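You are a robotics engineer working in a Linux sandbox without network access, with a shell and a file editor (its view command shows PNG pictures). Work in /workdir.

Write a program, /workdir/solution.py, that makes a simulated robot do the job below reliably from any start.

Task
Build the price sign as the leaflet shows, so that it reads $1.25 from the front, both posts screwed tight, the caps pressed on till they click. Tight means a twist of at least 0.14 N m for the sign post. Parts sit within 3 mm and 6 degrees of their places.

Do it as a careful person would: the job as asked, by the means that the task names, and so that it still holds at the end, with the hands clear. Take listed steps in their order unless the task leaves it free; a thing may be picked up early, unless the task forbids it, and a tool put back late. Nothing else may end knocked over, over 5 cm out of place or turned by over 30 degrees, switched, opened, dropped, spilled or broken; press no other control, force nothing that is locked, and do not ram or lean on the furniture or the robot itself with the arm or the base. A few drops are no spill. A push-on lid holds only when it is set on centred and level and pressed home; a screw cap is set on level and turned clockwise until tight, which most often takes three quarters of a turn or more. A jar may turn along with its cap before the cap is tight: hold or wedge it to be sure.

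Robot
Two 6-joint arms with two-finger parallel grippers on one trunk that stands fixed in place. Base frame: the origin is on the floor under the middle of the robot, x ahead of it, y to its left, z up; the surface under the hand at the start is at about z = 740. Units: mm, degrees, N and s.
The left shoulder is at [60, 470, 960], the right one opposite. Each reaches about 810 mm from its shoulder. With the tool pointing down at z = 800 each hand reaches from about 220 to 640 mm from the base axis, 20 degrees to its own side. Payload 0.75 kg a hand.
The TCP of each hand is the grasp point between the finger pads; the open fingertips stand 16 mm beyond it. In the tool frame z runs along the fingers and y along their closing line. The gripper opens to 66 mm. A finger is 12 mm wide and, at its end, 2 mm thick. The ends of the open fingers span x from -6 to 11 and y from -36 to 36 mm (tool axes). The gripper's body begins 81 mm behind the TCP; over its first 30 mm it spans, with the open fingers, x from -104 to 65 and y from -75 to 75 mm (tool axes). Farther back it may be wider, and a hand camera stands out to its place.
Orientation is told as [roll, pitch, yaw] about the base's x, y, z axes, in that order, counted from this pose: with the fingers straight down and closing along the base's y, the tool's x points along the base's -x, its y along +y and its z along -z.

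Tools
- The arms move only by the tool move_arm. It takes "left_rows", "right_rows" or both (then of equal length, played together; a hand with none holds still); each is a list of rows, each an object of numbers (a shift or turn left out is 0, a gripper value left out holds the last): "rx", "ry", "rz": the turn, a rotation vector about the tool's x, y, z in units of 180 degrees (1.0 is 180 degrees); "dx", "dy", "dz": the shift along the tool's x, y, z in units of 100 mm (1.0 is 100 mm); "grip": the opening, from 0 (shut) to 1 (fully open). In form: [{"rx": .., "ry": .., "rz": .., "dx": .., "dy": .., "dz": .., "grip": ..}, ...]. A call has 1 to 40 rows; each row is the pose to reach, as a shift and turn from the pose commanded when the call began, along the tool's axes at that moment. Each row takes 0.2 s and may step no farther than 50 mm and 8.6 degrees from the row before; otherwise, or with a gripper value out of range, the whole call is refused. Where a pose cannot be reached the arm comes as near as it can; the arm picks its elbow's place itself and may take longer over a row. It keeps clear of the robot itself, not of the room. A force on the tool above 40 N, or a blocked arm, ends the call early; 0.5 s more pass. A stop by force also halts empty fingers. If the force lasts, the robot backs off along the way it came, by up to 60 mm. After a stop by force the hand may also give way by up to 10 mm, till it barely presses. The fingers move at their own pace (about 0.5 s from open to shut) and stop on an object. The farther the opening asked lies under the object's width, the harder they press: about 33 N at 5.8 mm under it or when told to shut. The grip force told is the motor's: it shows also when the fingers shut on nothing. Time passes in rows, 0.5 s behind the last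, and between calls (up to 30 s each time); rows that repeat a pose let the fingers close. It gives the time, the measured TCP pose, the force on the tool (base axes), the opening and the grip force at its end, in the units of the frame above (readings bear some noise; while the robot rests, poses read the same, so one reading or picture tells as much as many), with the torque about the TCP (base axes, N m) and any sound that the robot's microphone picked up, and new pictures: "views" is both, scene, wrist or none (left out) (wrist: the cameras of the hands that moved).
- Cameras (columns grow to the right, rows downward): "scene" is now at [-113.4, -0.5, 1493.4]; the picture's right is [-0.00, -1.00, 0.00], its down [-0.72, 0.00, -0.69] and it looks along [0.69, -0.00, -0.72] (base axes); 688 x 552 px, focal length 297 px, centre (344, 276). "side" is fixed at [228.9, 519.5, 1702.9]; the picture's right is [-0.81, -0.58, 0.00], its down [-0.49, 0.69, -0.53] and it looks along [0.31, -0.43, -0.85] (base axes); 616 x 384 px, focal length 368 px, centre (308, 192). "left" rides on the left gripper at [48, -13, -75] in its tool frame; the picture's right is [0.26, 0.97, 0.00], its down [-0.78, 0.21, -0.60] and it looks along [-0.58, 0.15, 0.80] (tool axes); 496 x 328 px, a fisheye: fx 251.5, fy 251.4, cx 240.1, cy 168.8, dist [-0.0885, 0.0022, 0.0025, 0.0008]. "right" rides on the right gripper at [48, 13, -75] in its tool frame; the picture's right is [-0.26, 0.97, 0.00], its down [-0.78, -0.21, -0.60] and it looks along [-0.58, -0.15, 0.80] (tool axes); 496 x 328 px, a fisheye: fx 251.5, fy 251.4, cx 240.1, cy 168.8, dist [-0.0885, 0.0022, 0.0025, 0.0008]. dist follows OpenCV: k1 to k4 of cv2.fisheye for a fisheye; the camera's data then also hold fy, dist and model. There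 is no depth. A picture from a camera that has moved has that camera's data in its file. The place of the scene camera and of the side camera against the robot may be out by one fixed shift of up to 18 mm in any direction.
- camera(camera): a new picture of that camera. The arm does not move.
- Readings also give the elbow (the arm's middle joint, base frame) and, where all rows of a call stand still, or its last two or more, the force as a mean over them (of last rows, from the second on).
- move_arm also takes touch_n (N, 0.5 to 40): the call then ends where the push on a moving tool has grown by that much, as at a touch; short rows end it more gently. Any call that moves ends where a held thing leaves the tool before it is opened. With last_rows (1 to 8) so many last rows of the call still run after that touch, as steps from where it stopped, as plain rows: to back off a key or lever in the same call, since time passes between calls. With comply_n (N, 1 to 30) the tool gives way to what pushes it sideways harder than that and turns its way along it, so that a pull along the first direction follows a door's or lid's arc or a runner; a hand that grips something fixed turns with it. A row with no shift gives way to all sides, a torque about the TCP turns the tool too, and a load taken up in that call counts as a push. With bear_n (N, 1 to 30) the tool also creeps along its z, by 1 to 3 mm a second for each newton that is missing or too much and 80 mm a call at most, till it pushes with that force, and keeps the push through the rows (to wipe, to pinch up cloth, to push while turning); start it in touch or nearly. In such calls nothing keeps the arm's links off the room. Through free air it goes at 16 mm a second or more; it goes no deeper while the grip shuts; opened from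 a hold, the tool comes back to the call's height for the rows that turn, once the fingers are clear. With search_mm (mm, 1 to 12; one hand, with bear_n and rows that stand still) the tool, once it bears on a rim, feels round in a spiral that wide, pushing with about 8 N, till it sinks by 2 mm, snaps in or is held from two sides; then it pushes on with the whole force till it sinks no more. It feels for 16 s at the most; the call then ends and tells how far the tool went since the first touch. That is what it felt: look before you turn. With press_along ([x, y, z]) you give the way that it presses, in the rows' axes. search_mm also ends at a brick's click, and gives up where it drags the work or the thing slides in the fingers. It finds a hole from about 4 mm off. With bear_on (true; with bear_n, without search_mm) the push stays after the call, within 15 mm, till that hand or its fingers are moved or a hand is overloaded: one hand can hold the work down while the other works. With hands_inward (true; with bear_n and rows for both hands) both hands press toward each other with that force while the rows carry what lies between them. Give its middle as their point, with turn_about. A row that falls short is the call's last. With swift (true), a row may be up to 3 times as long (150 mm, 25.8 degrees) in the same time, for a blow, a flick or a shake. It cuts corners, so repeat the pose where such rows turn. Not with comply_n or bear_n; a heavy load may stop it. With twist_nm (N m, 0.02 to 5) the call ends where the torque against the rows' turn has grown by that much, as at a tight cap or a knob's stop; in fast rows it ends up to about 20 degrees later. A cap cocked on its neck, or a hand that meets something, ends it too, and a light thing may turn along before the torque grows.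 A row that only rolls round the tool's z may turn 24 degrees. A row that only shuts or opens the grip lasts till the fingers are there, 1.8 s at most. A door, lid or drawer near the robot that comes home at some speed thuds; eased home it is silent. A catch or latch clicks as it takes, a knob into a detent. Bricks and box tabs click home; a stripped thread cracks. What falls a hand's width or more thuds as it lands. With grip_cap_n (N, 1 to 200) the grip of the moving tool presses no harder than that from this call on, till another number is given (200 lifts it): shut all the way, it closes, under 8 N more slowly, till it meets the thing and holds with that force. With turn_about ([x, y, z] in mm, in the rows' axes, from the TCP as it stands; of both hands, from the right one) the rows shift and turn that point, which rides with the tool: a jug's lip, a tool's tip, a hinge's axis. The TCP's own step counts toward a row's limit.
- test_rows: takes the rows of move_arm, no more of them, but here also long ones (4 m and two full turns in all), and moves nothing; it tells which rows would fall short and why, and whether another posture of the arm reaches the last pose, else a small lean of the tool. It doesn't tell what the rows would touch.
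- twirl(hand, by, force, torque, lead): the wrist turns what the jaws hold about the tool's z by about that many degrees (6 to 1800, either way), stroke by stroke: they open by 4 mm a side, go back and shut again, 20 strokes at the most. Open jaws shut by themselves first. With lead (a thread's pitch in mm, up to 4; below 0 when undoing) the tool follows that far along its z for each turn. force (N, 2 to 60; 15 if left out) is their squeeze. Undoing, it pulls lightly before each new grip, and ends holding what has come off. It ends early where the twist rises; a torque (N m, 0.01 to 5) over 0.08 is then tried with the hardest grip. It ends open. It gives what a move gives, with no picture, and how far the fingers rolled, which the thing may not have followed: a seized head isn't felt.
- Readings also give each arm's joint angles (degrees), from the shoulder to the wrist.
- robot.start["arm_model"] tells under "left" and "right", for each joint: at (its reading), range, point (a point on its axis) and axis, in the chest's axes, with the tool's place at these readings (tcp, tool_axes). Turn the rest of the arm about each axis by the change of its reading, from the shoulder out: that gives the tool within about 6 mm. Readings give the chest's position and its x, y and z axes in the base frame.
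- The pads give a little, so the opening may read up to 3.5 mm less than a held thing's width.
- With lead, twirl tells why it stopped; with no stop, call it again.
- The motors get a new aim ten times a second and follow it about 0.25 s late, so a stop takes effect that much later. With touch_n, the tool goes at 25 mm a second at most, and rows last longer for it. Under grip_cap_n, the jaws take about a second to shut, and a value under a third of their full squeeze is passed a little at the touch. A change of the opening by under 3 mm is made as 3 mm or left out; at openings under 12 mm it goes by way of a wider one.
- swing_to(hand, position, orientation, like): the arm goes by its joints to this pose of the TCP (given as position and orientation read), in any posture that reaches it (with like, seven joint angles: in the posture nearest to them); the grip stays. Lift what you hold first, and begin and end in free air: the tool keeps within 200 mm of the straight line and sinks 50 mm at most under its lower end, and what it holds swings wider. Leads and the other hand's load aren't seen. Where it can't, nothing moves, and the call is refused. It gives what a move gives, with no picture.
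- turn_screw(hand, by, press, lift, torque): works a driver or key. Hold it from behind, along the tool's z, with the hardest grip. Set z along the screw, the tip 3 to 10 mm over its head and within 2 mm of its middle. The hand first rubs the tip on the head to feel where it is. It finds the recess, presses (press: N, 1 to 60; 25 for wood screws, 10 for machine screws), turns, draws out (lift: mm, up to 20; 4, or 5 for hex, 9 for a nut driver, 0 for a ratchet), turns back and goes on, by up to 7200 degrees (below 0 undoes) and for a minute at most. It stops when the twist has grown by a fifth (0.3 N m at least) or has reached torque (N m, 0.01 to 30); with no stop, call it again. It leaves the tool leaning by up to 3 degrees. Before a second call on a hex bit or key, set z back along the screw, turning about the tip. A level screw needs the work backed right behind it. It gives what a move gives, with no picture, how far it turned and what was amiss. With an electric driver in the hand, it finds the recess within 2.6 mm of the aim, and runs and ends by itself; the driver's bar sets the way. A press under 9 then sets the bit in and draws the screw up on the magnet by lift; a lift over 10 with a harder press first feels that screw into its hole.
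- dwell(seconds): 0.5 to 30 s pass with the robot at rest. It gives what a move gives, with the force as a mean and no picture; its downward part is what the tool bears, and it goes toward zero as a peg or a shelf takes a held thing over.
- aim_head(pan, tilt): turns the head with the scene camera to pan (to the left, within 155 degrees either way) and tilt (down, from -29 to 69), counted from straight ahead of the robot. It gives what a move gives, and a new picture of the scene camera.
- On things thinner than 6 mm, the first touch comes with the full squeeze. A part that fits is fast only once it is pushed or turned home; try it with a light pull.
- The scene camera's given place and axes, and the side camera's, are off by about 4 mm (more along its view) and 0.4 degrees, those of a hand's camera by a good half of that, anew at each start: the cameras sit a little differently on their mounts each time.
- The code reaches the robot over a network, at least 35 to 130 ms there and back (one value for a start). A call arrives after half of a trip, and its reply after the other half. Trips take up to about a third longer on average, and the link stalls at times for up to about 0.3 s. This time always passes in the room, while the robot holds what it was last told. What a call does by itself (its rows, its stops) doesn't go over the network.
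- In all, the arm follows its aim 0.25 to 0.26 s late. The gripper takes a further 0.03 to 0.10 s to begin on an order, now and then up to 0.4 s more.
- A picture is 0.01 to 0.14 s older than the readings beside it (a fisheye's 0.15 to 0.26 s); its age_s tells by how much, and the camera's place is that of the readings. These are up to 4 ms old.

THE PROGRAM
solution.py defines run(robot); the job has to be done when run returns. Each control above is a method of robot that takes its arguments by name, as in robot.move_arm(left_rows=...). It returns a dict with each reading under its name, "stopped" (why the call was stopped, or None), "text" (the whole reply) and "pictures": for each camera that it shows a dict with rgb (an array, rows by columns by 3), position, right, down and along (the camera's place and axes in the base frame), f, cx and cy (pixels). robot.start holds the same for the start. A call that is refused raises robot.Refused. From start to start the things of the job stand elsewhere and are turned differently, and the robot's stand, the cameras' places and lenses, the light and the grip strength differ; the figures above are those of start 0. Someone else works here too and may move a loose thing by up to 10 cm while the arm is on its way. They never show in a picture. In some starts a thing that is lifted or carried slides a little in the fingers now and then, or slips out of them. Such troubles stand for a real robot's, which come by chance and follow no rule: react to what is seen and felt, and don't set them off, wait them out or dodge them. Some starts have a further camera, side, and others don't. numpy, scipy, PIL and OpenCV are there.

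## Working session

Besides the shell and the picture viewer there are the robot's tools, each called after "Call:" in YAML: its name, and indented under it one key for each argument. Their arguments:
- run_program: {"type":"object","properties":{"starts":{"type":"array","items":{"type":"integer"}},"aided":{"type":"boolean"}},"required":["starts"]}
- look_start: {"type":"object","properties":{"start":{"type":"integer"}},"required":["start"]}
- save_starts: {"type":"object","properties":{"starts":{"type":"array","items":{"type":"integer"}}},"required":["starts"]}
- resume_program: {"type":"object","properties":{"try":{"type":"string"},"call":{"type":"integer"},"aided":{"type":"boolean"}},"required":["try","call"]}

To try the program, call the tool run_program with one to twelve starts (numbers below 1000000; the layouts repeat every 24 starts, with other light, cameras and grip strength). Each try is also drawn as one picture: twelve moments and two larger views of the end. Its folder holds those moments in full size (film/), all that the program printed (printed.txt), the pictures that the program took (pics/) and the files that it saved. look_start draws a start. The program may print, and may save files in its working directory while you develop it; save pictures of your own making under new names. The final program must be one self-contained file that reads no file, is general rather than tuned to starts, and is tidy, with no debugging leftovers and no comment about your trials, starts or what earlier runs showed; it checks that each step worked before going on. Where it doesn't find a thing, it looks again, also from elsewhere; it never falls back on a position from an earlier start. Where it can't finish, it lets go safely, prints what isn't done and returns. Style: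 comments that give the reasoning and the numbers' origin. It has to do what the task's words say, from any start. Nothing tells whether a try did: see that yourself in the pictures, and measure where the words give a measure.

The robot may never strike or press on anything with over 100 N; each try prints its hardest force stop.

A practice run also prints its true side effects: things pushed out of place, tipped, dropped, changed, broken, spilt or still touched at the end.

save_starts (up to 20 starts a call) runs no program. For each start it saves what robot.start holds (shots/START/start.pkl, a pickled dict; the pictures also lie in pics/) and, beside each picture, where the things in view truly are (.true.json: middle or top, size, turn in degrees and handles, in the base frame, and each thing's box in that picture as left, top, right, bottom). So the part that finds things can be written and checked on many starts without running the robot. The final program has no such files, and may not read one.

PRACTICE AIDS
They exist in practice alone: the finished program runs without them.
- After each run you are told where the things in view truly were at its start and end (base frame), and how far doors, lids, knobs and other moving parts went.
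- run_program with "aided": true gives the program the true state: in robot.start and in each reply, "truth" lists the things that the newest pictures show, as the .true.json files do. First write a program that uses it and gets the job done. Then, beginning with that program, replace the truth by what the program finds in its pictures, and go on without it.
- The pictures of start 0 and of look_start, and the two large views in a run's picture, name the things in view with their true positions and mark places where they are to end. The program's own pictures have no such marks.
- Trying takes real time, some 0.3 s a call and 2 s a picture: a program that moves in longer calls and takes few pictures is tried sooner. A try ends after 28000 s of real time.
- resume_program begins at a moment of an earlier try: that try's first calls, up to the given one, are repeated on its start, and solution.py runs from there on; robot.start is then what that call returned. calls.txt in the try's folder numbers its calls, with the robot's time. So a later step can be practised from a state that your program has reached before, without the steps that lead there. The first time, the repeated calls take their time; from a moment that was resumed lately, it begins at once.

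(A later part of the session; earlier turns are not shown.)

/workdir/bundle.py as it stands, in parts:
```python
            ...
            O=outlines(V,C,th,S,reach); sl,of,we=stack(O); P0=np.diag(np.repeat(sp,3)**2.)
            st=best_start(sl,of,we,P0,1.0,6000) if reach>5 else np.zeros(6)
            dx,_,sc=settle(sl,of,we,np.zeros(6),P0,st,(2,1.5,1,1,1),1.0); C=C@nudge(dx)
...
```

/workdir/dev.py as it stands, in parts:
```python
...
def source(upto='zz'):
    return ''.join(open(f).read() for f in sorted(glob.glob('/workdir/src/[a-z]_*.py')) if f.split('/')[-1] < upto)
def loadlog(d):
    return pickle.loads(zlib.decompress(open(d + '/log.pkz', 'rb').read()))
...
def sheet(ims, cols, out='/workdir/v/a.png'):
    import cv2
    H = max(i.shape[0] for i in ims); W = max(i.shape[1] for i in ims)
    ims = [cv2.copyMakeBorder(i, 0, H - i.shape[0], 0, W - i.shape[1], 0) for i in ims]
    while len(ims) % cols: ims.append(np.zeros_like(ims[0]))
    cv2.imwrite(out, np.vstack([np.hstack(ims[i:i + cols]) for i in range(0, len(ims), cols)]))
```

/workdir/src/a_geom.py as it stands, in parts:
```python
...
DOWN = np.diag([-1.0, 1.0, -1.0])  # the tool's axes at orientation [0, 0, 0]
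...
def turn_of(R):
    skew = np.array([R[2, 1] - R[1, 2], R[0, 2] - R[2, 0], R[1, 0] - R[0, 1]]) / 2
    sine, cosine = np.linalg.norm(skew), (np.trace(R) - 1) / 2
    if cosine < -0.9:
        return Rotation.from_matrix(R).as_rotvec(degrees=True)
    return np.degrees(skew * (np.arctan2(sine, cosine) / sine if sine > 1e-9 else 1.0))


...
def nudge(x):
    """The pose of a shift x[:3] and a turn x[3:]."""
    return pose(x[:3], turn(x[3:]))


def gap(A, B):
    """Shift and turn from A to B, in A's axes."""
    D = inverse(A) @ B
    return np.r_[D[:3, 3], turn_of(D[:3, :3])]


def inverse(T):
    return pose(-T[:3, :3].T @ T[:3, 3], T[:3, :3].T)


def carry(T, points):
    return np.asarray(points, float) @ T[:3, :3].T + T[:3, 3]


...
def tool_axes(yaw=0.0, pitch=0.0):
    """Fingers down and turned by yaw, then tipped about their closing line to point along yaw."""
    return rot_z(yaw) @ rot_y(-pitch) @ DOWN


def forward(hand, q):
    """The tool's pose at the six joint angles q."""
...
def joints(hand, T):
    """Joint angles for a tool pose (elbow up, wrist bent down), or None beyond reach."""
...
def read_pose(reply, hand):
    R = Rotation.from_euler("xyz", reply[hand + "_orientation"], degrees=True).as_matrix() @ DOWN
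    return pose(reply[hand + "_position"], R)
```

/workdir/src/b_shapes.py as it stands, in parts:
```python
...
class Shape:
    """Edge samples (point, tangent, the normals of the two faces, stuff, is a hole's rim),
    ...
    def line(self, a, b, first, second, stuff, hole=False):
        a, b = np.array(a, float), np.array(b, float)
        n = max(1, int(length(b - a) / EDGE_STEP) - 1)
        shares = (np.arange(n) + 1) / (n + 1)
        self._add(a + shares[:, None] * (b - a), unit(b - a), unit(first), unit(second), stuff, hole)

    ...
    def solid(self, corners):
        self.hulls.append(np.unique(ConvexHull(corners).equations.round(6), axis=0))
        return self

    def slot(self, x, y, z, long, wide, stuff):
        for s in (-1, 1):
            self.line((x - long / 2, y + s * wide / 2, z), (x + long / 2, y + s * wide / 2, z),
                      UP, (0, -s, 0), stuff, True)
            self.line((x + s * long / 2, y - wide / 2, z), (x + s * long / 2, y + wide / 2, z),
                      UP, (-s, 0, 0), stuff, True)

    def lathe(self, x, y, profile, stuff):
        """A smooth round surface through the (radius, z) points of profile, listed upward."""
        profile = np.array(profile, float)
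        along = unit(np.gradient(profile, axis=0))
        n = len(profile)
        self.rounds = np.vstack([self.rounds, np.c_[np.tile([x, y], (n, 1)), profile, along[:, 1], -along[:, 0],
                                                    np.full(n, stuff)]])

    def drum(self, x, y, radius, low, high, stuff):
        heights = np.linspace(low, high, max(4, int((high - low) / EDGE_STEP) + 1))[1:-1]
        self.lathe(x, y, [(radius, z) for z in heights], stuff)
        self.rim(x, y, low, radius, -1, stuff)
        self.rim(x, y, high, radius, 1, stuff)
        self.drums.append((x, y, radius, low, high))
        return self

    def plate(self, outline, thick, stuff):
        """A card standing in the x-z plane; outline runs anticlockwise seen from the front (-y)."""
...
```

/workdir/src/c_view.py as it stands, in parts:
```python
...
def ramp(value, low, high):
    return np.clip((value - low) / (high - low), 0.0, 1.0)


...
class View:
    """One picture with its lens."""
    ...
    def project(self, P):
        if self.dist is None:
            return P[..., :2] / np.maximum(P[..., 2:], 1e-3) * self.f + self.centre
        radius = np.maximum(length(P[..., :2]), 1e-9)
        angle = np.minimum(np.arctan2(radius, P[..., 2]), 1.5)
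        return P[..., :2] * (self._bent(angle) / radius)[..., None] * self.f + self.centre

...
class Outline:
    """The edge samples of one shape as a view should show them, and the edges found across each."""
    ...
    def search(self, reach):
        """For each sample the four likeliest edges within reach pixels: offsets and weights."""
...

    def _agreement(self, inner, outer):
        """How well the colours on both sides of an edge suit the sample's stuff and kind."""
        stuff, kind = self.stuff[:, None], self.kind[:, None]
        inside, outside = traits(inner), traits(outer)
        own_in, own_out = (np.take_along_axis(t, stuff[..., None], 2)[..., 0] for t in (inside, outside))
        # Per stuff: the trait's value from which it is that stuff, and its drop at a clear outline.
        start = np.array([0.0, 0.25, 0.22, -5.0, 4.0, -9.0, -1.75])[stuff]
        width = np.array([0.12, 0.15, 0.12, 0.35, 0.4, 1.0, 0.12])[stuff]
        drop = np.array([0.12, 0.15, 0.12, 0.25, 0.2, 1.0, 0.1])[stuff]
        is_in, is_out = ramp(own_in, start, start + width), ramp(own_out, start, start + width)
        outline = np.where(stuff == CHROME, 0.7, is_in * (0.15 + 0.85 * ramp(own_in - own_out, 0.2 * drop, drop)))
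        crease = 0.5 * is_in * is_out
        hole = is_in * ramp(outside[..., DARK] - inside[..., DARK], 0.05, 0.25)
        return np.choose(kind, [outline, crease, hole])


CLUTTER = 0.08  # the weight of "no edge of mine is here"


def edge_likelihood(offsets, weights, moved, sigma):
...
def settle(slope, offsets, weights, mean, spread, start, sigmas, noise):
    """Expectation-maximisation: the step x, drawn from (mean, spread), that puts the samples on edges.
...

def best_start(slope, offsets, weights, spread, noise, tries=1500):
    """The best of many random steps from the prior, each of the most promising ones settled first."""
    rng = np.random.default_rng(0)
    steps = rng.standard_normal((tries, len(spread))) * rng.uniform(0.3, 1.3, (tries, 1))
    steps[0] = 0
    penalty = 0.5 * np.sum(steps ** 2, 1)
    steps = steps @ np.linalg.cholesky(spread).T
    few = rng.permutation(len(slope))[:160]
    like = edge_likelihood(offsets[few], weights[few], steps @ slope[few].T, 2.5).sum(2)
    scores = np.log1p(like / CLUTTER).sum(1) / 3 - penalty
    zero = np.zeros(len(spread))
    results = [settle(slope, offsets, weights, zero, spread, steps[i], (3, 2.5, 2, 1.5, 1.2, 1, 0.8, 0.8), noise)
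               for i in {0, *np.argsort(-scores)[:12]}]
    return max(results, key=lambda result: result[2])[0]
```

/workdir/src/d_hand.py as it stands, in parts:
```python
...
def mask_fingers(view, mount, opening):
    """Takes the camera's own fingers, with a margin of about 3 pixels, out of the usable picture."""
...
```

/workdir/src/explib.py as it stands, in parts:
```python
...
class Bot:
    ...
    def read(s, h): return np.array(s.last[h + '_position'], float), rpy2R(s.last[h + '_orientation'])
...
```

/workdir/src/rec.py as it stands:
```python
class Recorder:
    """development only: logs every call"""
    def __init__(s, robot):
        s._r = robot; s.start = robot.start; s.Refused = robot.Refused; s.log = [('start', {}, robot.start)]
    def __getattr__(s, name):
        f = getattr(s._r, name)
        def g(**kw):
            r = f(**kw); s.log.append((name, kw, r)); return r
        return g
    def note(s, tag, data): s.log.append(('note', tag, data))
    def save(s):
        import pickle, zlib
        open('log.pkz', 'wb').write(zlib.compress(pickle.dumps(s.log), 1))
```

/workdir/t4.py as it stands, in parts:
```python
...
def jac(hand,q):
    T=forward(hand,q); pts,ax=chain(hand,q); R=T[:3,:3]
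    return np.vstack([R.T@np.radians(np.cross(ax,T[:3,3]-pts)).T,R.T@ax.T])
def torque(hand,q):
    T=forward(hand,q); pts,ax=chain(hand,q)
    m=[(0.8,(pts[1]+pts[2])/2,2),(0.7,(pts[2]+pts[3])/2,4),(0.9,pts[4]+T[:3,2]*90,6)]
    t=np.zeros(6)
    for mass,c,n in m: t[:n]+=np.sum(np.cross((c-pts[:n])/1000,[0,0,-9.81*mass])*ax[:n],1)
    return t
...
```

```bash
cd /workdir && cat > src/e_parts.py <<'EOF'
# ---------------------------------------------------------------------------
# The kit, measured from close pictures. A part's origin is the middle of its underside;
# x runs to the right of someone who reads the sign, y to its back, z up.
# ---------------------------------------------------------------------------

BASE_TOP = 15.0
STUD_X, STUD_Y, STUD_TOP = 112.0, 7.5, 30.0
FOOT_SLOT_Y = -32.5
POST_FOOT, POST_SHOULDER, POST_TOP = 40.0, 114.0, 146.0
TILE_HEIGHT, TILE_THICK = 72.0, 6.0
SLOT_X = (-74.0, -33.0, 0.0, 33.0, 74.0)
PRICE = "$1.25"
RACK_PLACES = {(x, 0.0, 4.0): 20.0 if x == 78 else 36.0 for x in (-78.0, -26.0, 26.0, 78.0)}
RACK_PLACES.update({(x, 65.0, 36.0): 36.0 for x in (-52.0, 0.0, 52.0)})


def base_shape():
    shape = Shape().box((-132, -47.5, 0), (132, 47.5, BASE_TOP), BLUE)
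    shape.slot(0, FOOT_SLOT_Y, BASE_TOP, 42.5, 5.5, BLUE)
    for x in (-STUD_X, STUD_X):
        shape.drum(x, STUD_Y, 3.8, BASE_TOP, STUD_TOP, CHROME)
    return shape


def rail_shape(height, half_wide, bore, slots):
    shape = Shape().box((-97.7, -half_wide, 0), (97.7, half_wide, height), DARK)
    for side in (-1, 1):
        shape.drum(side * STUD_X, 0, 12, 0, height, DARK).rim(side * STUD_X, 0, height, bore, 1, DARK, True)
        shape.solid(list(itertools.product((side * 90, side * 108), (-8, 8), (0, height + 0.3))))
    for x, long, wide in slots:
        shape.slot(x, 0, height, long, wide, DARK)
    return shape


def tile_shape(wide):
    return Shape().box((-wide / 2, -TILE_THICK / 2, 0), (wide / 2, TILE_THICK / 2, TILE_HEIGHT), YELLOW)


def cap_shape():
    dome = [(10 * np.cos(a), 12 + 10 * np.sin(a)) for a in np.radians(np.arange(0, 91, 7.5))]
    shape = Shape()
    shape.lathe(0, 0, [(10, z) for z in (1.5, 4, 6.5, 9)] + dome, RED)
    shape.rim(0, 0, 0, 10, -1, RED)
    shape.drums += [(0, 0, 10, 0, 12), (0, 0, 7, 12, 19)]
    return shape


def card_shape(top, tabs, tab_wide, tab_high, stuff):
    """top is the outline from the lower right corner round to the lower left one."""
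    outline = list(top)
    shape = Shape().solid([(x, y, z) for x, z in top for y in (-2, 2)])
    for x in tabs:
        left, right = x - tab_wide / 2, x + tab_wide / 2
        outline += [(left, tab_high), (left, 0), (right, 0), (right, tab_high)]
        shape.solid(list(itertools.product((left, right), (-2, 2), (0, tab_high))))
    return shape.plate(outline, 4, stuff)


def mirrored(half):
    return list(half) + [(-x, z) for x, z in half[::-1] if x]


SHAPES = {
    "base": base_shape(),
    "post": Shape().drum(0, 0, 13, 0, POST_FOOT, CHROME).drum(0, 0, 6.3, POST_FOOT, POST_SHOULDER, CHROME)
    .drum(0, 0, 3.8, POST_SHOULDER, POST_TOP, CHROME),
    "tile rail": rail_shape(20, 10.5, 6.85, [(x, 37.2 if x else 21.3, 6.8) for x in SLOT_X]),
    "grooved rail": rail_shape(22, 10.8, 4.4, [(x, 32.8, 5.5) for x in (-50, 50)]),
    "tile": tile_shape(36),
    "point tile": tile_shape(20),
    "cap": cap_shape(),
    "header card": card_shape(mirrored([(95, 11)] + [(x, 81 - 15 * (x / 95) ** 2) for x in (95, 76, 57, 38, 19, 0)]),
                              (-50, 50), 32, 11, RED),
    "foot card": card_shape(mirrored([(42, 10), (45, 13), (45, 42), (42, 45)]), (0,), 41.5, 10, WHITE),
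    "rack": Shape().box((-109.8, -17.5, 0), (109.8, 17.5, 16.5), SLATE)
    .box((-109.8, 47.5, 0), (109.8, 82.5, 48.6), SLATE),
    "stand": Shape().box((-100, -40, 0), (100, 40, 16), SLATE),
}


EOF
cat > src/f_belief.py <<'EOF'
# ---------------------------------------------------------------------------
# The belief: one Kalman filter over the arms' errors, the cameras' mounts and all parts' places.
# Every picture corrects them together, so a held part is known well against its target even
# though the arm itself is millimetres and degrees from where it reads.
# ---------------------------------------------------------------------------

def transfer(T):
    """The matrix that turns a small shift and turn of a frame into that of a frame at T in it."""
    R, arm = T[:3, :3].T, np.radians(np.cross(np.eye(3), T[:3, 3]).T)
    return np.block([[R, R @ arm], [np.zeros((3, 3)), R]])


def sigmas(shift, angle):
    return np.r_[np.broadcast_to(shift, 3), np.broadcast_to(angle, 3)]


class Body:
    """A rigid thing whose place counts from its parent: another body, an arm, or the room (None)."""

    def __init__(self, kind, place, parent=None):
        self.kind, self.place, self.parent = kind, place, parent
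        self.shape = SHAPES.get(kind)
        self.slots = None
        self.lost = False

    @property
    def pose(self):
        return self.place if self.parent is None else self.parent.pose @ self.place

    def slope(self, size):
        """How its pose, in its own axes, changes with the filter's state."""
        J = np.zeros((6, size)) if self.parent is None else transfer(self.place) @ self.parent.slope(size)
        J[:, self.slots] += np.eye(6)
        return J

    def correct(self, step):
        self.place = self.place @ nudge(step)

    def rides_on(self, other):
        return self is other or self.parent is other or isinstance(self.parent, Body) and self.parent.rides_on(other)


class Belief:
    def __init__(self):
        self.frames = []
        self.spread = np.zeros((0, 0))

    def add(self, frame, sigma):
        n = len(self.spread)
        frame.slots = slice(n, n + len(sigma))
        self.spread = np.pad(self.spread, (0, len(sigma)))
        self.spread[frame.slots, frame.slots] = np.diag(np.square(sigma))
        self.frames.append(frame)
        return frame

    def slope(self, body, base=None):
        """How the body's pose against base changes with the state."""
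        J = body.slope(len(self.spread))
        if base is not None:
            J = J - transfer(inverse(base.pose) @ body.pose) @ base.slope(len(self.spread))
        return J

    def doubt(self, body, base=None):
        J = self.slope(body, base)
        return J @ self.spread @ J.T

    def correct(self, step):
        for frame in self.frames:
            frame.correct(step[frame.slots])

    def rewrite(self, slots, rows, sigma):
        """The states in slots become rows @ state, with fresh noise."""
        F = np.eye(len(self.spread))
        F[slots] = rows
        self.spread = F @ self.spread @ F.T
        self.spread[slots, slots] += np.diag(np.square(sigma))

    def loosen(self, body, sigma):
        self.spread[body.slots, body.slots] += np.diag(np.square(sigma))

    def attach(self, body, parent, sigma=np.zeros(6)):
        """Hands the body to another parent where it is."""
        rows = self.slope(body, parent)
        body.place, body.parent = body.pose if parent is None else inverse(parent.pose) @ body.pose, parent
        self.rewrite(body.slots, rows, sigma)

    def put(self, body, parent, place, sigma):
        """Forgets where the body was: it is at place on parent."""
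        body.place, body.parent, body.lost = place, parent, False
        self.rewrite(body.slots, 0.0, sigma)

    def learn(self, rows, error, sigma):
        """A measurement: rows @ state is error, give or take sigma."""
        gain = self.spread @ rows.T @ np.linalg.inv(rows @ self.spread @ rows.T + np.diag(np.square(sigma)))
        self.spread -= gain @ rows @ self.spread
        self.spread = (self.spread + self.spread.T) / 2
        self.correct(gain @ error)

    def fit(self, view, camera, body, hiders, shape=None, needed=0.45):
        """Fits a body's edges to a picture. Gives the share of its outline that was found, or None if too
        little of it is in view; the belief changes only if that share is as large as needed."""
        shape, back = shape or body.shape, inverse(camera.pose)
        place = start = back @ body.pose
        hiders = [(solid, back @ where) for solid, where in hiders]
        outline = Outline(view, shape, place, hiders)
        if len(outline.pixels) < 14:
            return None
        J = self.slope(body, camera)
        # The shapes are good to about 0.1 mm, which no number of pictures improves.
        prior = J @ self.spread @ J.T + np.diag(sigmas(0.1, 0.08) ** 2)
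        wander = np.sqrt(np.sum(outline.slope @ prior * outline.slope, 1))
        reach = int(np.clip(3 * np.percentile(wander, 90) + 2, 4, 60))
        for reach in (reach, min(reach, 10), 4, 3)[0 if reach > 10 else 1:]:
            moved = gap(start, place)
            outline = Outline(view, shape, place, hiders).search(reach)
            if len(outline.pixels) < 10:
                return None
            data = outline.slope, outline.offsets, outline.weights
            first = best_start(*data, -moved, prior, EDGE_NOISE) if reach > 4 else np.zeros(6)
            step, after, _ = settle(*data, -moved, prior, first, (2, 1.4, 1, 0.8, 0.8), EDGE_NOISE)
            place = place @ nudge(step)
        self.outline = Outline(view, shape, place, hiders).search(3)
        share, moved = self.outline.found(), gap(start, place)
        firmness = np.linalg.inv(prior)
        self.surprise = np.sqrt(moved @ firmness @ moved)
        if self.surprise > 7:
            return 0.0
        if share >= needed:
            gain = self.spread @ J.T @ firmness
            self.spread -= gain @ (prior - after) @ gain.T
            self.spread = (self.spread + self.spread.T) / 2
            self.correct(gain @ moved)
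        return share


EOF
python - <<'EOF'
import re
p='/workdir/src/c_view.py'; s=open(p).read()
s=s.replace('''    def _agreement(self''','''    def found(self):
        """The share of the samples that lie on an edge; creases, which the light may hide, count less."""
        counts = np.where(self.kind == 0, 1.0, 0.2)
        hit = ramp((self.weights * (np.abs(self.offsets) < 1.0)).max(1), 0.05, 0.25)
        return float(hit @ counts / max(counts.sum(), 1.0))

    def _agreement(self''')
s=s.replace('''CLUTTER = 0.08  # the weight of "no edge of mine is here"
''','''CLUTTER = 0.08  # the weight of "no edge of mine is here"
EDGE_NOISE = 0.9  # pixels; about twice an edge's scatter, as neighbouring samples err alike
''')
s=s.replace('def best_start(slope, offsets, weights, spread, noise, tries=1500):','def best_start(slope, offsets, weights, mean, spread, noise, tries=2500):')
s=s.replace('''    steps[0] = 0
    penalty = 0.5 * np.sum(steps ** 2, 1)
    steps = steps @ np.linalg.cholesky(spread).T
''','''    root = np.linalg.cholesky(spread)
    steps[0] = np.linalg.solve(root, -mean)
    penalty = 0.5 * np.sum(steps ** 2, 1)
    steps = mean + steps @ root.T
''')
s=s.replace('''    zero = np.zeros(len(spread))
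    results = [settle(slope, offsets, weights, zero, spread,''','''    results = [settle(slope, offsets, weights, mean, spread,''')
open(p,'w').write(s)
EOF
sed -i 's/best_start(sl,of,we,P0/best_start(sl,of,we,np.zeros(6),P0/' bundle.py t2.py; sed -n 1,12p runs/004_start5/calls.txt; grep -i -m6 -E "STOP" runs/004_start5/printed.txt | cut -c1-400; python - <<'EOF'
from dev import *
L=loadlog('runs/005_start9')
for c,kw,r in L[1:4]: print(c,str(kw)[:200],'\n',r['text'][:900] if 'text' in r else '')
EOF
```

```text
1 1.2 s move_arm
2 2.1 s move_arm
3 2.2 s camera
4 3.3 s move_arm
5 4.3 s move_arm
6 4.3 s camera
7 5.3 s move_arm
8 6.2 s move_arm
9 6.3 s camera
10 7.2 s move_arm
11 8.2 s move_arm
12 8.2 s camera
STOP stopped in row 7 (left hand): the force on the tool passed its limit at 69 N (the readings are from after the stop); the commanded pose is now the measured one
swing_to {'hand': 'left', 'position': [250.0, 450.0, 1020.0], 'orientation': [0.0, 0.0, 0.0], 'like': [6.009005957494525, -31.869936015644775, 0.0, 126.92674432275196, -0.0, 84.94319169289282, 6.00900595749452 
 clock: 1.7
left_position: [251.6, 449.9, 1018.4]
left_orientation: [0.1, 0.2, -0.1]
left_contact_force: [6.8, -1.8, 2.0]
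left_torque: [0.0, -0.24, -0.01]
left_grip_width: 66.0
left_grasp_force: 0.1
left_joint angles: [6.2, -31.3, 0.0, 126.9, -0.1, 84.7, 6.0]
left_elbow: [-44.2, 480.9, 1246.9]
right_position: [333.5, -705.8, 991.2]
right_orientation: [1.2, 1.3, -0.1]
right_contact_force: [-2.6, 2.1, -1.4]
right_torque: [-0.16, -0.15, -0.03]
right_grip_width: 66.0
right_grasp_force: 0.1
right_joint angles: [-40.8, 2.9, 0.0, 99.8, 0.0, 79.1, -40.7]
right_elbow: [115.9, -519.0, 1256.9]
chest position: [-0.1, 0.1, 960.2]
chest axes: [[1.0, 0.0001, 0.0], [-0.0001, 1.0, 0.0], [0.0, 0.0, 1.0]]
head pan, tilt: [8.6, 57.0]
note cmd 
 
swing_to {'hand': 'right', 'position': [250.0, -450.0, 1020.0], 'orientation': [0.0, 0.0, 0.0], 'like': [6.009005957494525, -31.869936015644775, 0.0, 126.92674432275196, 0.0, 84.94319169289282, 6.0090059574945 
 clock: 3.4
left_position: [250.7, 449.8, 1017.5]
left_orientation: [0.1, 0.4, -0.1]
left_contact_force: [6.0, -0.9, 2.5]
left_torque: [0.04, -0.12, -0.03]
left_grip_width: 66.0
left_grasp_force: 0.0
left_joint angles: [6.1, -31.3, 0.0, 127.1, -0.1, 84.7, 6.0]
left_elbow: [-44.9, 480.9, 1246.9]
right_position: [251.0, -449.8, 1017.3]
right_orientation: [0.0, 0.7, 0.0]
right_contact_force: [4.9, 0.2, 2.2]
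right_torque: [0.15, -0.23, 0.02]
right_grip_width: 66.0
right_grasp_force: 0.1
right_joint angles: [6.0, -31.1, 0.0, 126.9, 0.1, 84.9, 5.9]
right_elbow: [-43.0, -480.9, 1248.1]
chest position: [-0.1, 0.1, 960.2]
chest axes: [[1.0, 0.0, 0.0], [0.0, 1.0, 0.0], [0.0, 0.0, 1.0]]
head pan, tilt: [8.6, 57.0]
```

```bash
cd /workdir && cat > ex1.py <<'EOF'
def run(robot):
    r = Recorder(robot)
    cmd = {}
    def swing(h, T):
        q = joints(h, T)
        o = Rotation.from_matrix(T[:3, :3] @ DOWN.T).as_euler('xyz', degrees=True)
        L = r.swing_to(hand=h, position=T[:3, 3].tolist(), orientation=o.tolist(), like=np.insert(q, 2, 0).tolist())
        cmd[h] = T; r.note('cmd', (h, T)); return L
    def rows(h, Ts, grip=None, **kw):
        R = []
        for T in Ts:
            g = gap(cmd[h], T); row = dict(zip(('dx', 'dy', 'dz', 'rx', 'ry', 'rz'), (g / [100, 100, 100, 180, 180, 180]).tolist()))
            if grip is not None: row['grip'] = grip
            R.append(row)
        L = r.move_arm(**{h + '_rows': R}, **kw); cmd[h] = Ts[-1]; r.note('cmd', (h, cmd[h]))
        if L['stopped']: print(L['stopped'])
        return L
    try:
        swing('right', pose((250, -450, 1020), tool_axes()))
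        T = pose((340, 120, 950), tool_axes(-90)); swing('left', T); q = joints('left', T)
        for s, n in ((1, 8), (-1, 12), (1, 12)):
            for i in range(n):
                q = q + s * 0.2; rows('left', [forward('left', q)])
            for t in (1, 4): r.dwell(seconds=t); r.note('cmd', ('left', cmd['left']))
        for d in (-3, 3, -1.5, 1.5):
            q = q + d; rows('left', [forward('left', q - d / 2), forward('left', q)]); r.dwell(seconds=1); r.note('cmd', ('left', cmd['left']))
        swing('left', pose((330, 100, 960), tool_axes(0)))
        rows('left', [cmd['left']] * 3, grip=0.06)
        swing('right', pose((300, -90, 1010), tool_axes(75, 70)))
        for yaw in (-20, -65, -110, -155, 25, 70):
            swing('left', pose((330, 100, 960), tool_axes(yaw))); r.dwell(seconds=0.5); r.camera(camera='right')
        r.aim_head(pan=8, tilt=45)
        for yaw in (0, -90):
            swing('left', pose((330, 100, 960), tool_axes(yaw))); r.camera(camera='scene')
    except Exception as e:
        print('ERR', repr(e))
    r.save()
EOF
cat src/a_geom.py src/rec.py ex1.py > solution.py; python - <<'EOF'
from dev import *; exec(source('b'))
print(joints('right',pose((300, -90, 1010), tool_axes(75, 70))),[joints('left',pose((330, 100, 960), tool_axes(y))) for y in (-155,70)])
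EOF
```

```text
[  46.06   -3.79  131.85  117.6    30.87 -132.05] [array([  53.88,   21.14,   80.1 ,   -0.  ,   78.75, -101.12]), array([ 53.88,  21.14,  80.1 ,  -0.  ,  78.75, 123.88])]
```

Call:
run_program:
  starts: [5,13]

```text
start 5: the program ran to its end; ended at 84 s after 74 calls; force stops 0; side effects: none; picture: runs/006_start5/film.png
truly, at the start (base frame, mm): sign base middle [355.0, 120.0, 755.0], turned 75.0 degrees; tile rail middle [473.0, -227.0, 750.0], turned -96.0 degrees; five tile middle [588.0, -162.0, 780.0], turned -90.0 degrees; dollar tile middle [588.0, -266.0, 780.0], turned -90.0 degrees; point tile middle [588.0, -318.0, 780.0], turned -90.0 degrees; two tile middle [653.0, -188.0, 812.0], turned -90.0 degrees; one tile middle [653.0, -292.0, 812.0], turned -90.0 degrees; grooved rail middle [355.0, -162.0, 751.0], turned -58.0 degrees; red header card middle [660.0, 320.0, 786.0], turned -90.0 degrees; white foot card middle [616.0, 320.0, 767.0], turned -90.0 degrees; sign post middle [508.0, 223.0, 813.0], turned 93.0 degrees; sign post middle [382.0, 321.0, 813.0], turned 122.0 degrees; post cap middle [449.0, 377.0, 751.0], turned -173.0 degrees; post cap middle [558.0, 440.0, 751.0], turned 121.0 degrees; divider middle [513.0, -635.0, 773.0], turned 0.0 degrees; divider middle [513.0, -595.0, 773.0], turned 0.0 degrees
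truly, at the end (base frame, mm): sign base middle [355.0, 120.0, 755.0], turned 75.0 degrees; tile rail middle [473.0, -227.0, 750.0], turned -96.0 degrees; five tile middle [588.0, -162.0, 780.0], turned -90.0 degrees; dollar tile middle [588.0, -266.0, 780.0], turned -90.0 degrees; point tile middle [588.0, -318.0, 780.0], turned -90.0 degrees; two tile middle [653.0, -188.0, 812.0], turned -90.0 degrees; one tile middle [653.0, -292.0, 812.0], turned -90.0 degrees; grooved rail middle [355.0, -162.0, 751.0], turned -58.0 degrees; red header card middle [660.0, 320.0, 786.0], turned -90.0 degrees; white foot card middle [616.0, 320.0, 767.0], turned -90.0 degrees; sign post middle [508.0, 223.0, 813.0], turned 93.0 degrees; sign post middle [382.0, 321.0, 813.0], turned 122.0 degrees; post cap middle [449.0, 377.0, 751.0], turned -173.0 degrees; post cap middle [558.0, 440.0, 751.0], turned 121.0 degrees; three tile middle [588.0, -214.0, 780.0], turned -90.0 degrees; seven tile middle [653.0, -240.0, 812.0], turned -90.0 degrees

start 13: the program ran to its end; ended at 83 s after 74 calls; force stops 0; side effects: none; picture: runs/006_start13/film.png
truly, at the start (base frame, mm): sign base middle [410.0, 70.0, 755.0], turned 80.0 degrees; tile rail middle [385.0, -264.0, 750.0], turned 73.0 degrees; five tile middle [588.0, -162.0, 780.0], turned -90.0 degrees; dollar tile middle [588.0, -266.0, 780.0], turned -90.0 degrees; point tile middle [588.0, -318.0, 780.0], turned -90.0 degrees; two tile middle [653.0, -188.0, 812.0], turned -90.0 degrees; one tile middle [653.0, -292.0, 812.0], turned -90.0 degrees; grooved rail middle [472.0, -224.0, 751.0], turned -94.0 degrees; red header card middle [660.0, 320.0, 786.0], turned -90.0 degrees; white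 foot card middle [616.0, 320.0, 767.0], turned -90.0 degrees; sign post middle [396.0, 251.0, 813.0], turned 71.0 degrees; sign post middle [552.0, 290.0, 813.0], turned 85.0 degrees; post cap middle [360.0, 302.0, 751.0], turned 114.0 degrees; post cap middle [583.0, 342.0, 751.0], turned 124.0 degrees; divider middle [513.0, -635.0, 773.0], turned 0.0 degrees; divider middle [513.0, -595.0, 773.0], turned 0.0 degrees
truly, at the end (base frame, mm): sign base middle [410.0, 70.0, 755.0], turned 80.0 degrees; tile rail middle [385.0, -264.0, 750.0], turned 73.0 degrees; five tile middle [588.0, -162.0, 780.0], turned -90.0 degrees; dollar tile middle [588.0, -266.0, 780.0], turned -90.0 degrees; two tile middle [653.0, -188.0, 812.0], turned -90.0 degrees; one tile middle [653.0, -292.0, 812.0], turned -90.0 degrees; grooved rail middle [472.0, -224.0, 751.0], turned -94.0 degrees; red header card middle [660.0, 320.0, 786.0], turned -90.0 degrees; white foot card middle [616.0, 320.0, 767.0], turned -90.0 degrees; sign post middle [396.0, 251.0, 813.0], turned 71.0 degrees; sign post middle [552.0, 290.0, 813.0], turned 85.0 degrees; post cap middle [360.0, 302.0, 751.0], turned 114.0 degrees; post cap middle [583.0, 342.0, 751.0], turned 124.0 degrees; three tile middle [588.0, -214.0, 780.0], turned -90.0 degrees; seven tile middle [653.0, -240.0, 812.0], turned -90.0 degrees
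```

```bash
cd /workdir && cat > t5.py <<'EOF'
from dev import *; exec(source('b'))
import cv2
ims=[]
for s in (5,13):
    L=loadlog(f'runs/006_start{s}'); rec=[]
    for (c,kw,r),(c2,t2,d2) in zip(L[1:],L[2:]):
        if c2=='note' and d2[0]=='left': rec.append((c,r['clock'],joints('left',d2[1]),joints('left',read_pose(r,'left')),r['left_contact_force']))
    rec=rec[:47]; q0=rec[0][2]
    for j in range(6):
        im=np.full((220,250,3),255,np.uint8); P=lambda i,v:(5+i*5,int(110-v*40))
        for v in (-2,-1,0,1,2): cv2.line(im,P(0,v),P(48,v),(220,220,220))
        for i,(c,t,qc,qr,F) in enumerate(rec):
            cv2.circle(im,P(i,qc[j]-q0[j]),1,(0,0,0),-1); cv2.circle(im,P(i,qr[j]-q0[j]),2,(0,0,255) if c!='dwell' else (255,0,0),-1)
        ims.append(im)
    if s==5:
        for c,t,qc,qr,F in rec[:26]: print(c[:4],t,(qc-q0)[0].round(1),qc-qr,F)
sheet(ims,6)
EOF
python t5.py; ls runs/006_start5/pics | grep png | tr '\n' ' '
```

```text
swin 3.4 0.0 [ 0.16 -0.18 -1.03 -0.07  0.01 -0.03] [-4.2, 7.3, -0.2]
move 4.1 0.2 [-0.05 -0.23 -0.89  0.19  0.44 -0.36] [-4.7, 6.8, -0.3]
move 4.9 0.4 [ 0.11 -0.38 -0.61  0.3   0.21 -0.18] [-5.3, 7.1, -1.7]
move 5.6 0.6 [ 0.09 -0.43 -0.42  0.34  0.04 -0.18] [-4.1, 5.5, -0.3]
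move 6.5 0.8 [ 0.1  -0.45 -0.14  0.35  0.12 -0.12] [0.2, -0.1, 1.6]
move 7.2 1.0 [ 0.25 -0.59 -0.11  0.22  0.09 -0.01] [-2.4, 3.5, -0.6]
move 8.0 1.2 [ 0.32 -0.44 -0.08 -0.07  0.28  0.08] [-0.9, 0.9, 1.8]
move 8.8 1.4 [ 0.22 -0.39 -0.03  0.06  0.38  0.09] [-0.2, 1.3, 2.0]
move 9.7 1.6 [ 0.22 -0.51  0.01  0.07  0.44  0.02] [0.9, -0.4, 2.3]
dwel 11.2 1.6 [ 0.18 -0.55 -0.02  0.03  0.23 -0.03] [-1.0, 2.5, 1.5]
dwel 15.8 1.6 [ 0.09 -0.67 -0.02  0.06  0.14 -0.13] [-1.0, 1.7, 1.8]
move 16.6 1.4 [-0.09 -0.86 -0.26 -0.05  0.02 -0.24] [1.3, -0.2, 0.9]
move 17.3 1.2 [-0.27 -1.08 -0.4  -0.02 -0.18 -0.48] [-4.5, 5.0, -1.8]
move 18.1 1.0 [-0.25 -1.31 -0.48 -0.03 -0.35 -0.4 ] [-3.1, 3.1, -2.0]
move 18.8 0.8 [-0.02 -1.51 -0.66 -0.21 -0.22 -0.16] [-1.2, 0.2, -2.2]
move 19.6 0.6 [-0.24 -1.63 -0.7  -0.05 -0.28 -0.25] [-1.3, 0.8, -2.0]
move 20.3 0.4 [-0.21 -1.88 -0.73 -0.12 -0.26 -0.25] [0.4, -2.0, -4.4]
move 21.1 0.2 [-0.2  -1.96 -0.6  -0.23 -0.34 -0.24] [0.8, -1.5, -4.2]
move 21.8 0.0 [-0.3  -1.9  -0.71 -0.05 -0.23 -0.32] [0.6, -0.4, -4.7]
move 22.6 -0.2 [-0.15 -1.78 -0.75 -0.17 -0.36 -0.18] [0.9, -2.5, -4.1]
move 23.3 -0.4 [-0.19 -1.78 -0.71  0.03 -0.18 -0.11] [1.2, -2.5, -3.2]
move 24.1 -0.6 [-0.17 -1.73 -0.85 -0.11 -0.12 -0.1 ] [0.2, -1.2, -4.0]
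move 25.1 -0.8 [-0.14 -1.88 -0.57 -0.17 -0.22 -0.1 ] [1.4, -0.5, -4.5]
dwel 26.6 -0.8 [-0.1  -1.81 -0.6  -0.09 -0.2  -0.08] [1.3, -2.0, -3.6]
dwel 31.1 -0.8 [-0.09 -1.67 -0.53 -0.06 -0.13 -0.08] [2.5, -3.1, -3.1]
move 31.9 -0.6 [ 0.11 -1.46 -0.32  0.14  0.05  0.12] [2.6, -2.4, -3.0]
000_left.png 000_right.png 000_scene.png 000_side.png 065_right.png 068_right.png 072_right.png 075_right.png 079_right.png 082_right.png 083_scene.png 085_scene.png 087_scene.png 
```

View /workdir/v/a.png

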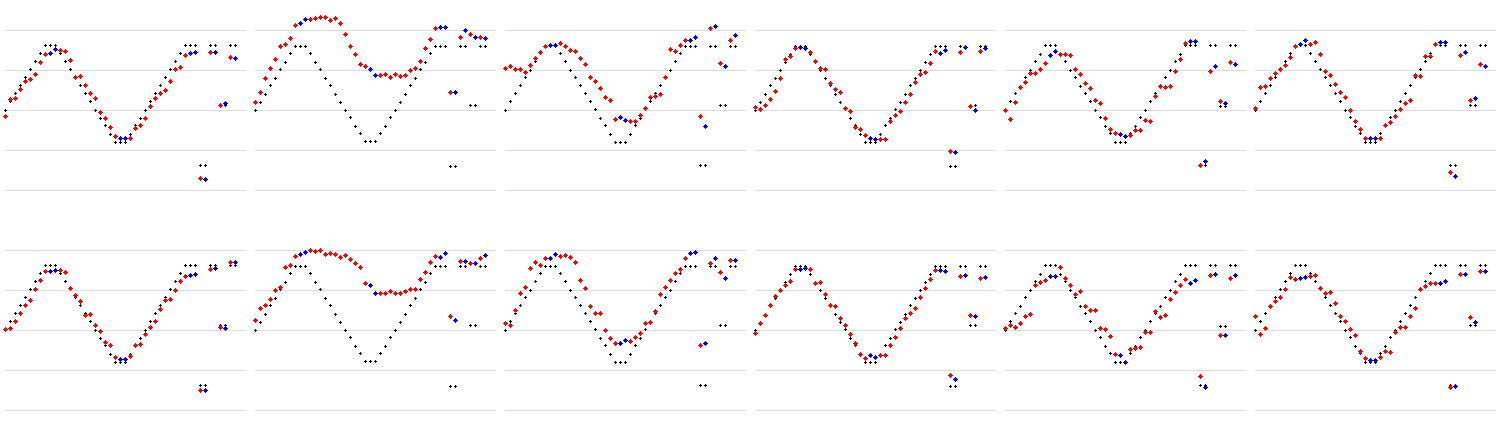

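```bash
cd /workdir && python - <<'EOF'
from dev import *; exec(source('b'))
for s in (5,13):
    L=loadlog(f'runs/006_start{s}'); rec=[]
    for (c,kw,r),(c2,t2,d2) in zip(L[1:],L[2:]):
        if c2=='note' and d2[0]=='left': rec.append((c,r['clock'],d2[1],read_pose(r,'left')))
    E=np.array([np.r_[T[:3,3]-C[:3,3],turn_of(T[:3,:3]@C[:3,:3].T)] for c,t,C,T in rec[:39]])
    U=np.array([joints('left',C)-joints('left',T) for c,t,C,T in rec[:39]])
    ix=[5,6,7,8,18,19,20,21,22,32,33,34,35,36]
    D=np.array([E[i]-E[i-1] for i in ix]); print(D.std(0)); print(np.corrcoef(D.T)); D=np.array([U[i]-U[i-1] for i in ix]); print(D.std(0))
EOF
python - <<'EOF'
import cv2,numpy as np
ims=[(255*(cv2.imread(f'/workdir/runs/006_start5/pics/{n}_right.png')[::-1,::-1]/255.)**0.55).astype(np.uint8)[20:,80:420] for n in ('065','068','072','075','079','082')]
ims=[cv2.resize(i,None,fx=1.4,fy=1.4,interpolation=cv2.INTER_CUBIC) for i in ims]
cv2.imwrite('/workdir/v/a.png',np.vstack([np.hstack(ims[:3]),np.hstack(ims[3:])]))
EOF
```

```text
[0.64 0.68 0.83 0.16 0.15 0.18]
[[ 1.   -0.25  0.51 -0.42 -0.43  0.25]
 [-0.25  1.   -0.6   0.44  0.55  0.03]
 [ 0.51 -0.6   1.   -0.72 -0.43  0.29]
 [-0.42  0.44 -0.72  1.    0.23 -0.34]
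 [-0.43  0.55 -0.43  0.23  1.    0.08]
 [ 0.25  0.03  0.29 -0.34  0.08  1.  ]]
[0.1  0.1  0.19 0.14 0.14 0.17]
[0.64 0.75 1.27 0.26 0.21 0.19]
[[ 1.   -0.42  0.8  -0.8  -0.72  0.5 ]
 [-0.42  1.   -0.61  0.71  0.76  0.41]
 [ 0.8  -0.61  1.   -0.84 -0.88  0.12]
 [-0.8   0.71 -0.84  1.    0.92  0.  ]
 [-0.72  0.76 -0.88  0.92  1.    0.11]
 [ 0.5   0.41  0.12  0.    0.11  1.  ]]
[0.08 0.15 0.14 0.07 0.21 0.14]
```

View /workdir/v/a.png

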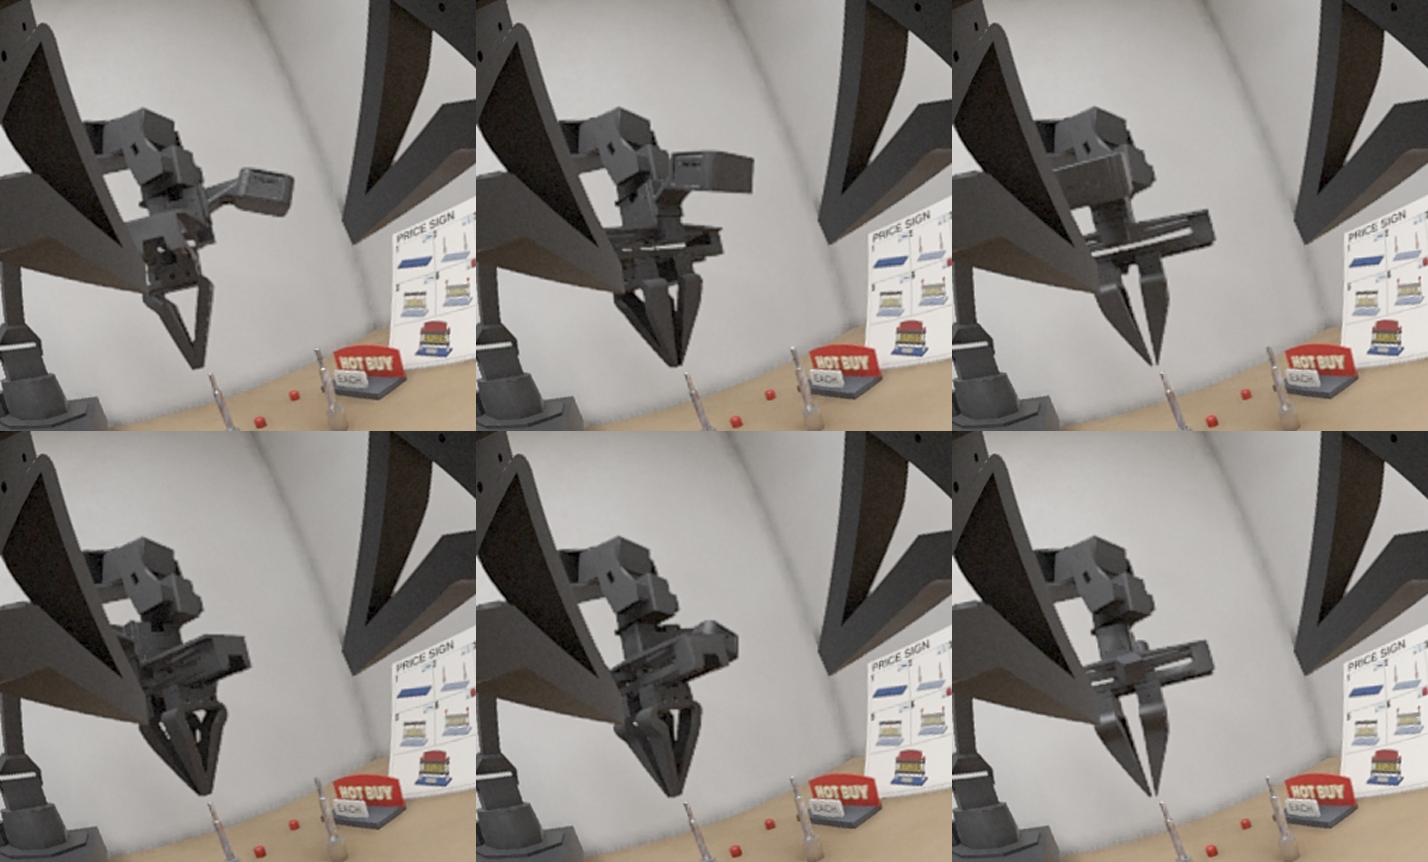

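```bash
cd /workdir && cat > t6.py <<'EOF'
from dev import *; exec(source('e'))
from scipy.optimize import least_squares
L=loadlog('runs/006_start5'); last=None; D=[]
for c,kw,r in L[1:]:
    if c=='note': continue
    if 'clock' in r: last=r
    if c=='camera' and kw['camera']=='right': D.append((View(r['pictures']['right']),read_pose(last,'right')@MOUNT['right'],read_pose(last,'left'),last['left_grip_width']))
g,TH,res,K=pickle.load(open('bundle.pkl','rb'))
# silhouette fit: boxes + pose error, by dark-mask agreement
B=dict(bar=[-22,28,-58,58,-100,-72],motor=[-25,25,-18,18,-130,-100],d405=[-104,-60,-22,22,-125,-90],brk=[-62,-20,-15,15,-118,-100])
def solids(B,w):
    S=[]
    for b in B.values(): S.append(np.array(list(itertools.product(b[0:2],b[2:4],b[4:6]))))
    for s in (-1,1):
        for F in (FINGER_BLADE,FINGER_KNUCKLE): S.append(np.array(F)*(1,s,1)+(0,s*w/2,0))
    return S
def render(V,C,T,S,k=2):
    m=np.zeros((V.height*k,V.width*k),np.uint8)
    for P in S:
        px=V.project(carry(inverse(C)@T,P)); cv2.fillConvexPoly(m,cv2.convexHull((((px+.5)*k-.5)*16).astype(np.int32)),255,cv2.LINE_AA,4)
    return cv2.resize(m,(V.width,V.height),interpolation=cv2.INTER_AREA)/255.
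M=[]
for V,C,T,w in D:
    mask_fingers(V,MOUNT['right'],66); gr=V.rgb.mean(2); m=np.clip((130-gr)/90,0,1)
    ok=V.usable&(render(V,C,T,[np.array(list(itertools.product((-120,90),(-90,90),(-112,30))))])>0.5)&(render(V,C,T,[np.array(list(itertools.product((-30,30),(-30,30),(-230,-135))))])<0.5)
    M.append((m,ok))
def unpack(x):
    return {k:x[12+6*i:18+6*i] for i,k in enumerate(B)}
def f(x,sig):
    out=[]
    for (V,C,T,w),(m,ok) in zip(D,M):
        r=render(V,C@nudge(x[:6]),T@nudge(x[6:12]),solids(unpack(x),w)); out.append(cv2.GaussianBlur((r-m)*ok,(0,0),sig)[ok])
    return np.r_[np.concatenate(out),(x-x0)/np.r_[[8]*3,[2]*3,[1]*3,[.5]*3,[10]*(len(x)-12)]]
x=x0=np.r_[np.zeros(12),np.concatenate(list(B.values()))].astype(float)
for it,sig in enumerate((6,6,4,4,3,2,2,1,1,1,1)):
    r0=f(x,sig); n=12 if it<3 else len(x); J=np.array([(f(x+np.eye(len(x))[i]*.5,sig)-f(x-np.eye(len(x))[i]*.5,sig)) for i in range(n)]).T; x=x.copy(); x[:n]-=np.linalg.lstsq(J,r0,rcond=None)[0]
print(x[:12],unpack(x)); ims=[]
for V,C,T,w in [D[i] for i in (0,2,3,5)]:
    im=cv2.resize((255*(V.rgb[...,::-1]/255)**.5).astype(np.uint8),None,fx=3,fy=3,interpolation=cv2.INTER_CUBIC)
    for P in solids(unpack(x),w):
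        px=V.project(carry(inverse(C@nudge(x[:6]))@T@nudge(x[6:12]),P)); cv2.polylines(im,[cv2.convexHull(((px+.5)*3-.5).astype(np.int32))],True,(0,255,0),1)
    ims.append(im[::-1,::-1][270:870,400:900].copy())
sheet(ims[:3],3)
EOF
python t6.py
```

```text
[  3.93  -2.01 -17.82  -2.9   -4.27   0.55  -0.87  -0.07   0.76  -0.13  -0.41  -0.48] {'bar': array([ -23.44,   19.43,  -75.03,   73.85, -100.4 ,  -75.35]), 'motor': array([ -37.93,   11.32,  -14.44,   14.32, -138.19,  -87.18]), 'd405': array([-107.09,  -74.74,  -30.06,   24.59, -126.88, -107.39]), 'brk': array([ -74.2 ,  -25.48,  -16.97,    9.38, -130.26, -116.4 ])}
```

View /workdir/v/a.png

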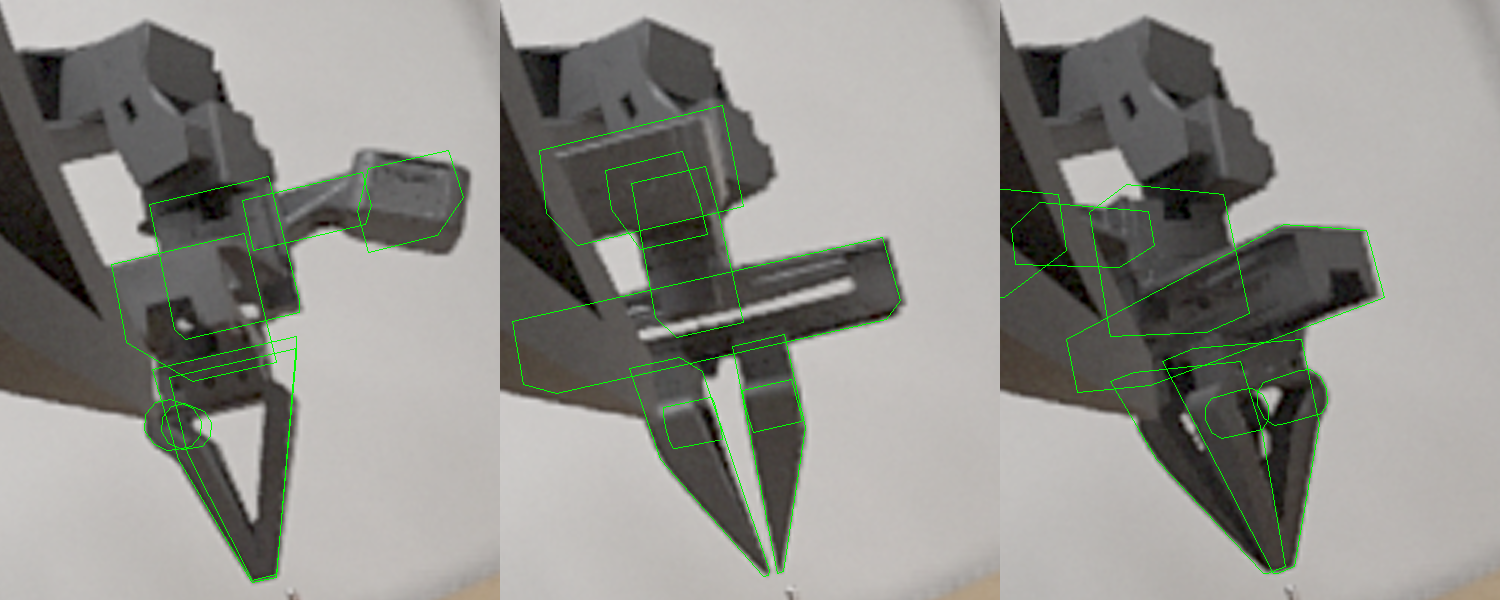

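```bash
cd /workdir
cat > t7.py <<'EOF'
from dev import *; exec(source('b'))
exec(open('t4.py').read().split('def chain')[1].split('D={}')[0].join(['def chain','']))
rows=[]
for run in ['005_start9','005_start13','005_start17','005_start23','006_start5','006_start13']:
    L=loadlog('runs/'+run); prev={h:joints(h,read_pose(L[0][2],h)) for h in HANDS}
    for (c,kw,r),(c2,t2,d2) in zip(L[1:],L[2:]):
        if c!='note' and c2=='note' and t2=='cmd' and 'clock' in r:
            try:
                h=d2[0]; C=d2[1] if np.shape(d2[1])==(4,4) else pose(d2[1],d2[2]) if len(d2)==3 else pose(*d2[1])
            except Exception as e: print(run,d2); raise
            T=read_pose(r,h); q=joints(h,T); qc=joints(h,C)
            if q is None or qc is None: continue
            J=jac(h,q); R=T[:3,:3]
            w=np.r_[R.T@r[h+'_contact_force']/1000*57.3,R.T@r[h+'_torque']]
            rows.append((run,h,q,qc-q,J.T@w,torque(h,q),q-prev[h],c)); prev[h]=q
print(len(rows))
U=np.array([r[3] for r in rows]); TA=np.array([r[4] for r in rows]); G=np.array([r[5] for r in rows]); DQ=np.array([r[6] for r in rows])
ok=np.abs(U).max(1)<4
for j in range(6):
    A=np.c_[np.ones(len(U)),U[:,j],G[:,j]][ok]; c=np.linalg.lstsq(A,TA[ok,j],rcond=None)[0]; print(j,'tau = %.2f + %.2f u + %.2f g'%tuple(c),'res %.2f'%(TA[ok,j]-A@c).std(),'k Nm/rad %.0f'%(-c[1]*57.3),end='   | ')
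    m=ok&(np.abs(DQ[:,j])>0.12); A=np.c_[np.ones(len(U)),np.sign(DQ[:,j]),G[:,j]][m]; c=np.linalg.lstsq(A,U[m,j],rcond=None)[0]; print('u = %.2f + %.2f s + %.3f g'%tuple(c),'res %.2f'%(U[m,j]-A@c).std(),'g range',G[:,j].min().round(1),G[:,j].max().round(1))
EOF
python t7.py
```

```text
005_start9 ('left', (array([ 250.,  450., 1020.]), array([[-1.,  0.,  0.],
       [ 0.,  1.,  0.],
       [ 0.,  0., -1.]])))Traceback (most recent call last):
    result = a.shape
             ^^^^^^^
AttributeError: 'tuple' object has no attribute 'shape'

During handling of the above exception, another exception occurred:

Traceback (most recent call last):
  File "/workdir/t7.py", line 9, in <module>
    h=d2[0]; C=d2[1] if np.shape(d2[1])==(4,4) else pose(d2[1],d2[2]) if len(d2)==3 else pose(*d2[1])
                        ~~~~~~~~^^^^^^^
ValueError: setting an array element with a sequence. The requested array has an inhomogeneous shape after 2 dimensions. The detected shape was (2, 3) + inhomogeneous part.
```

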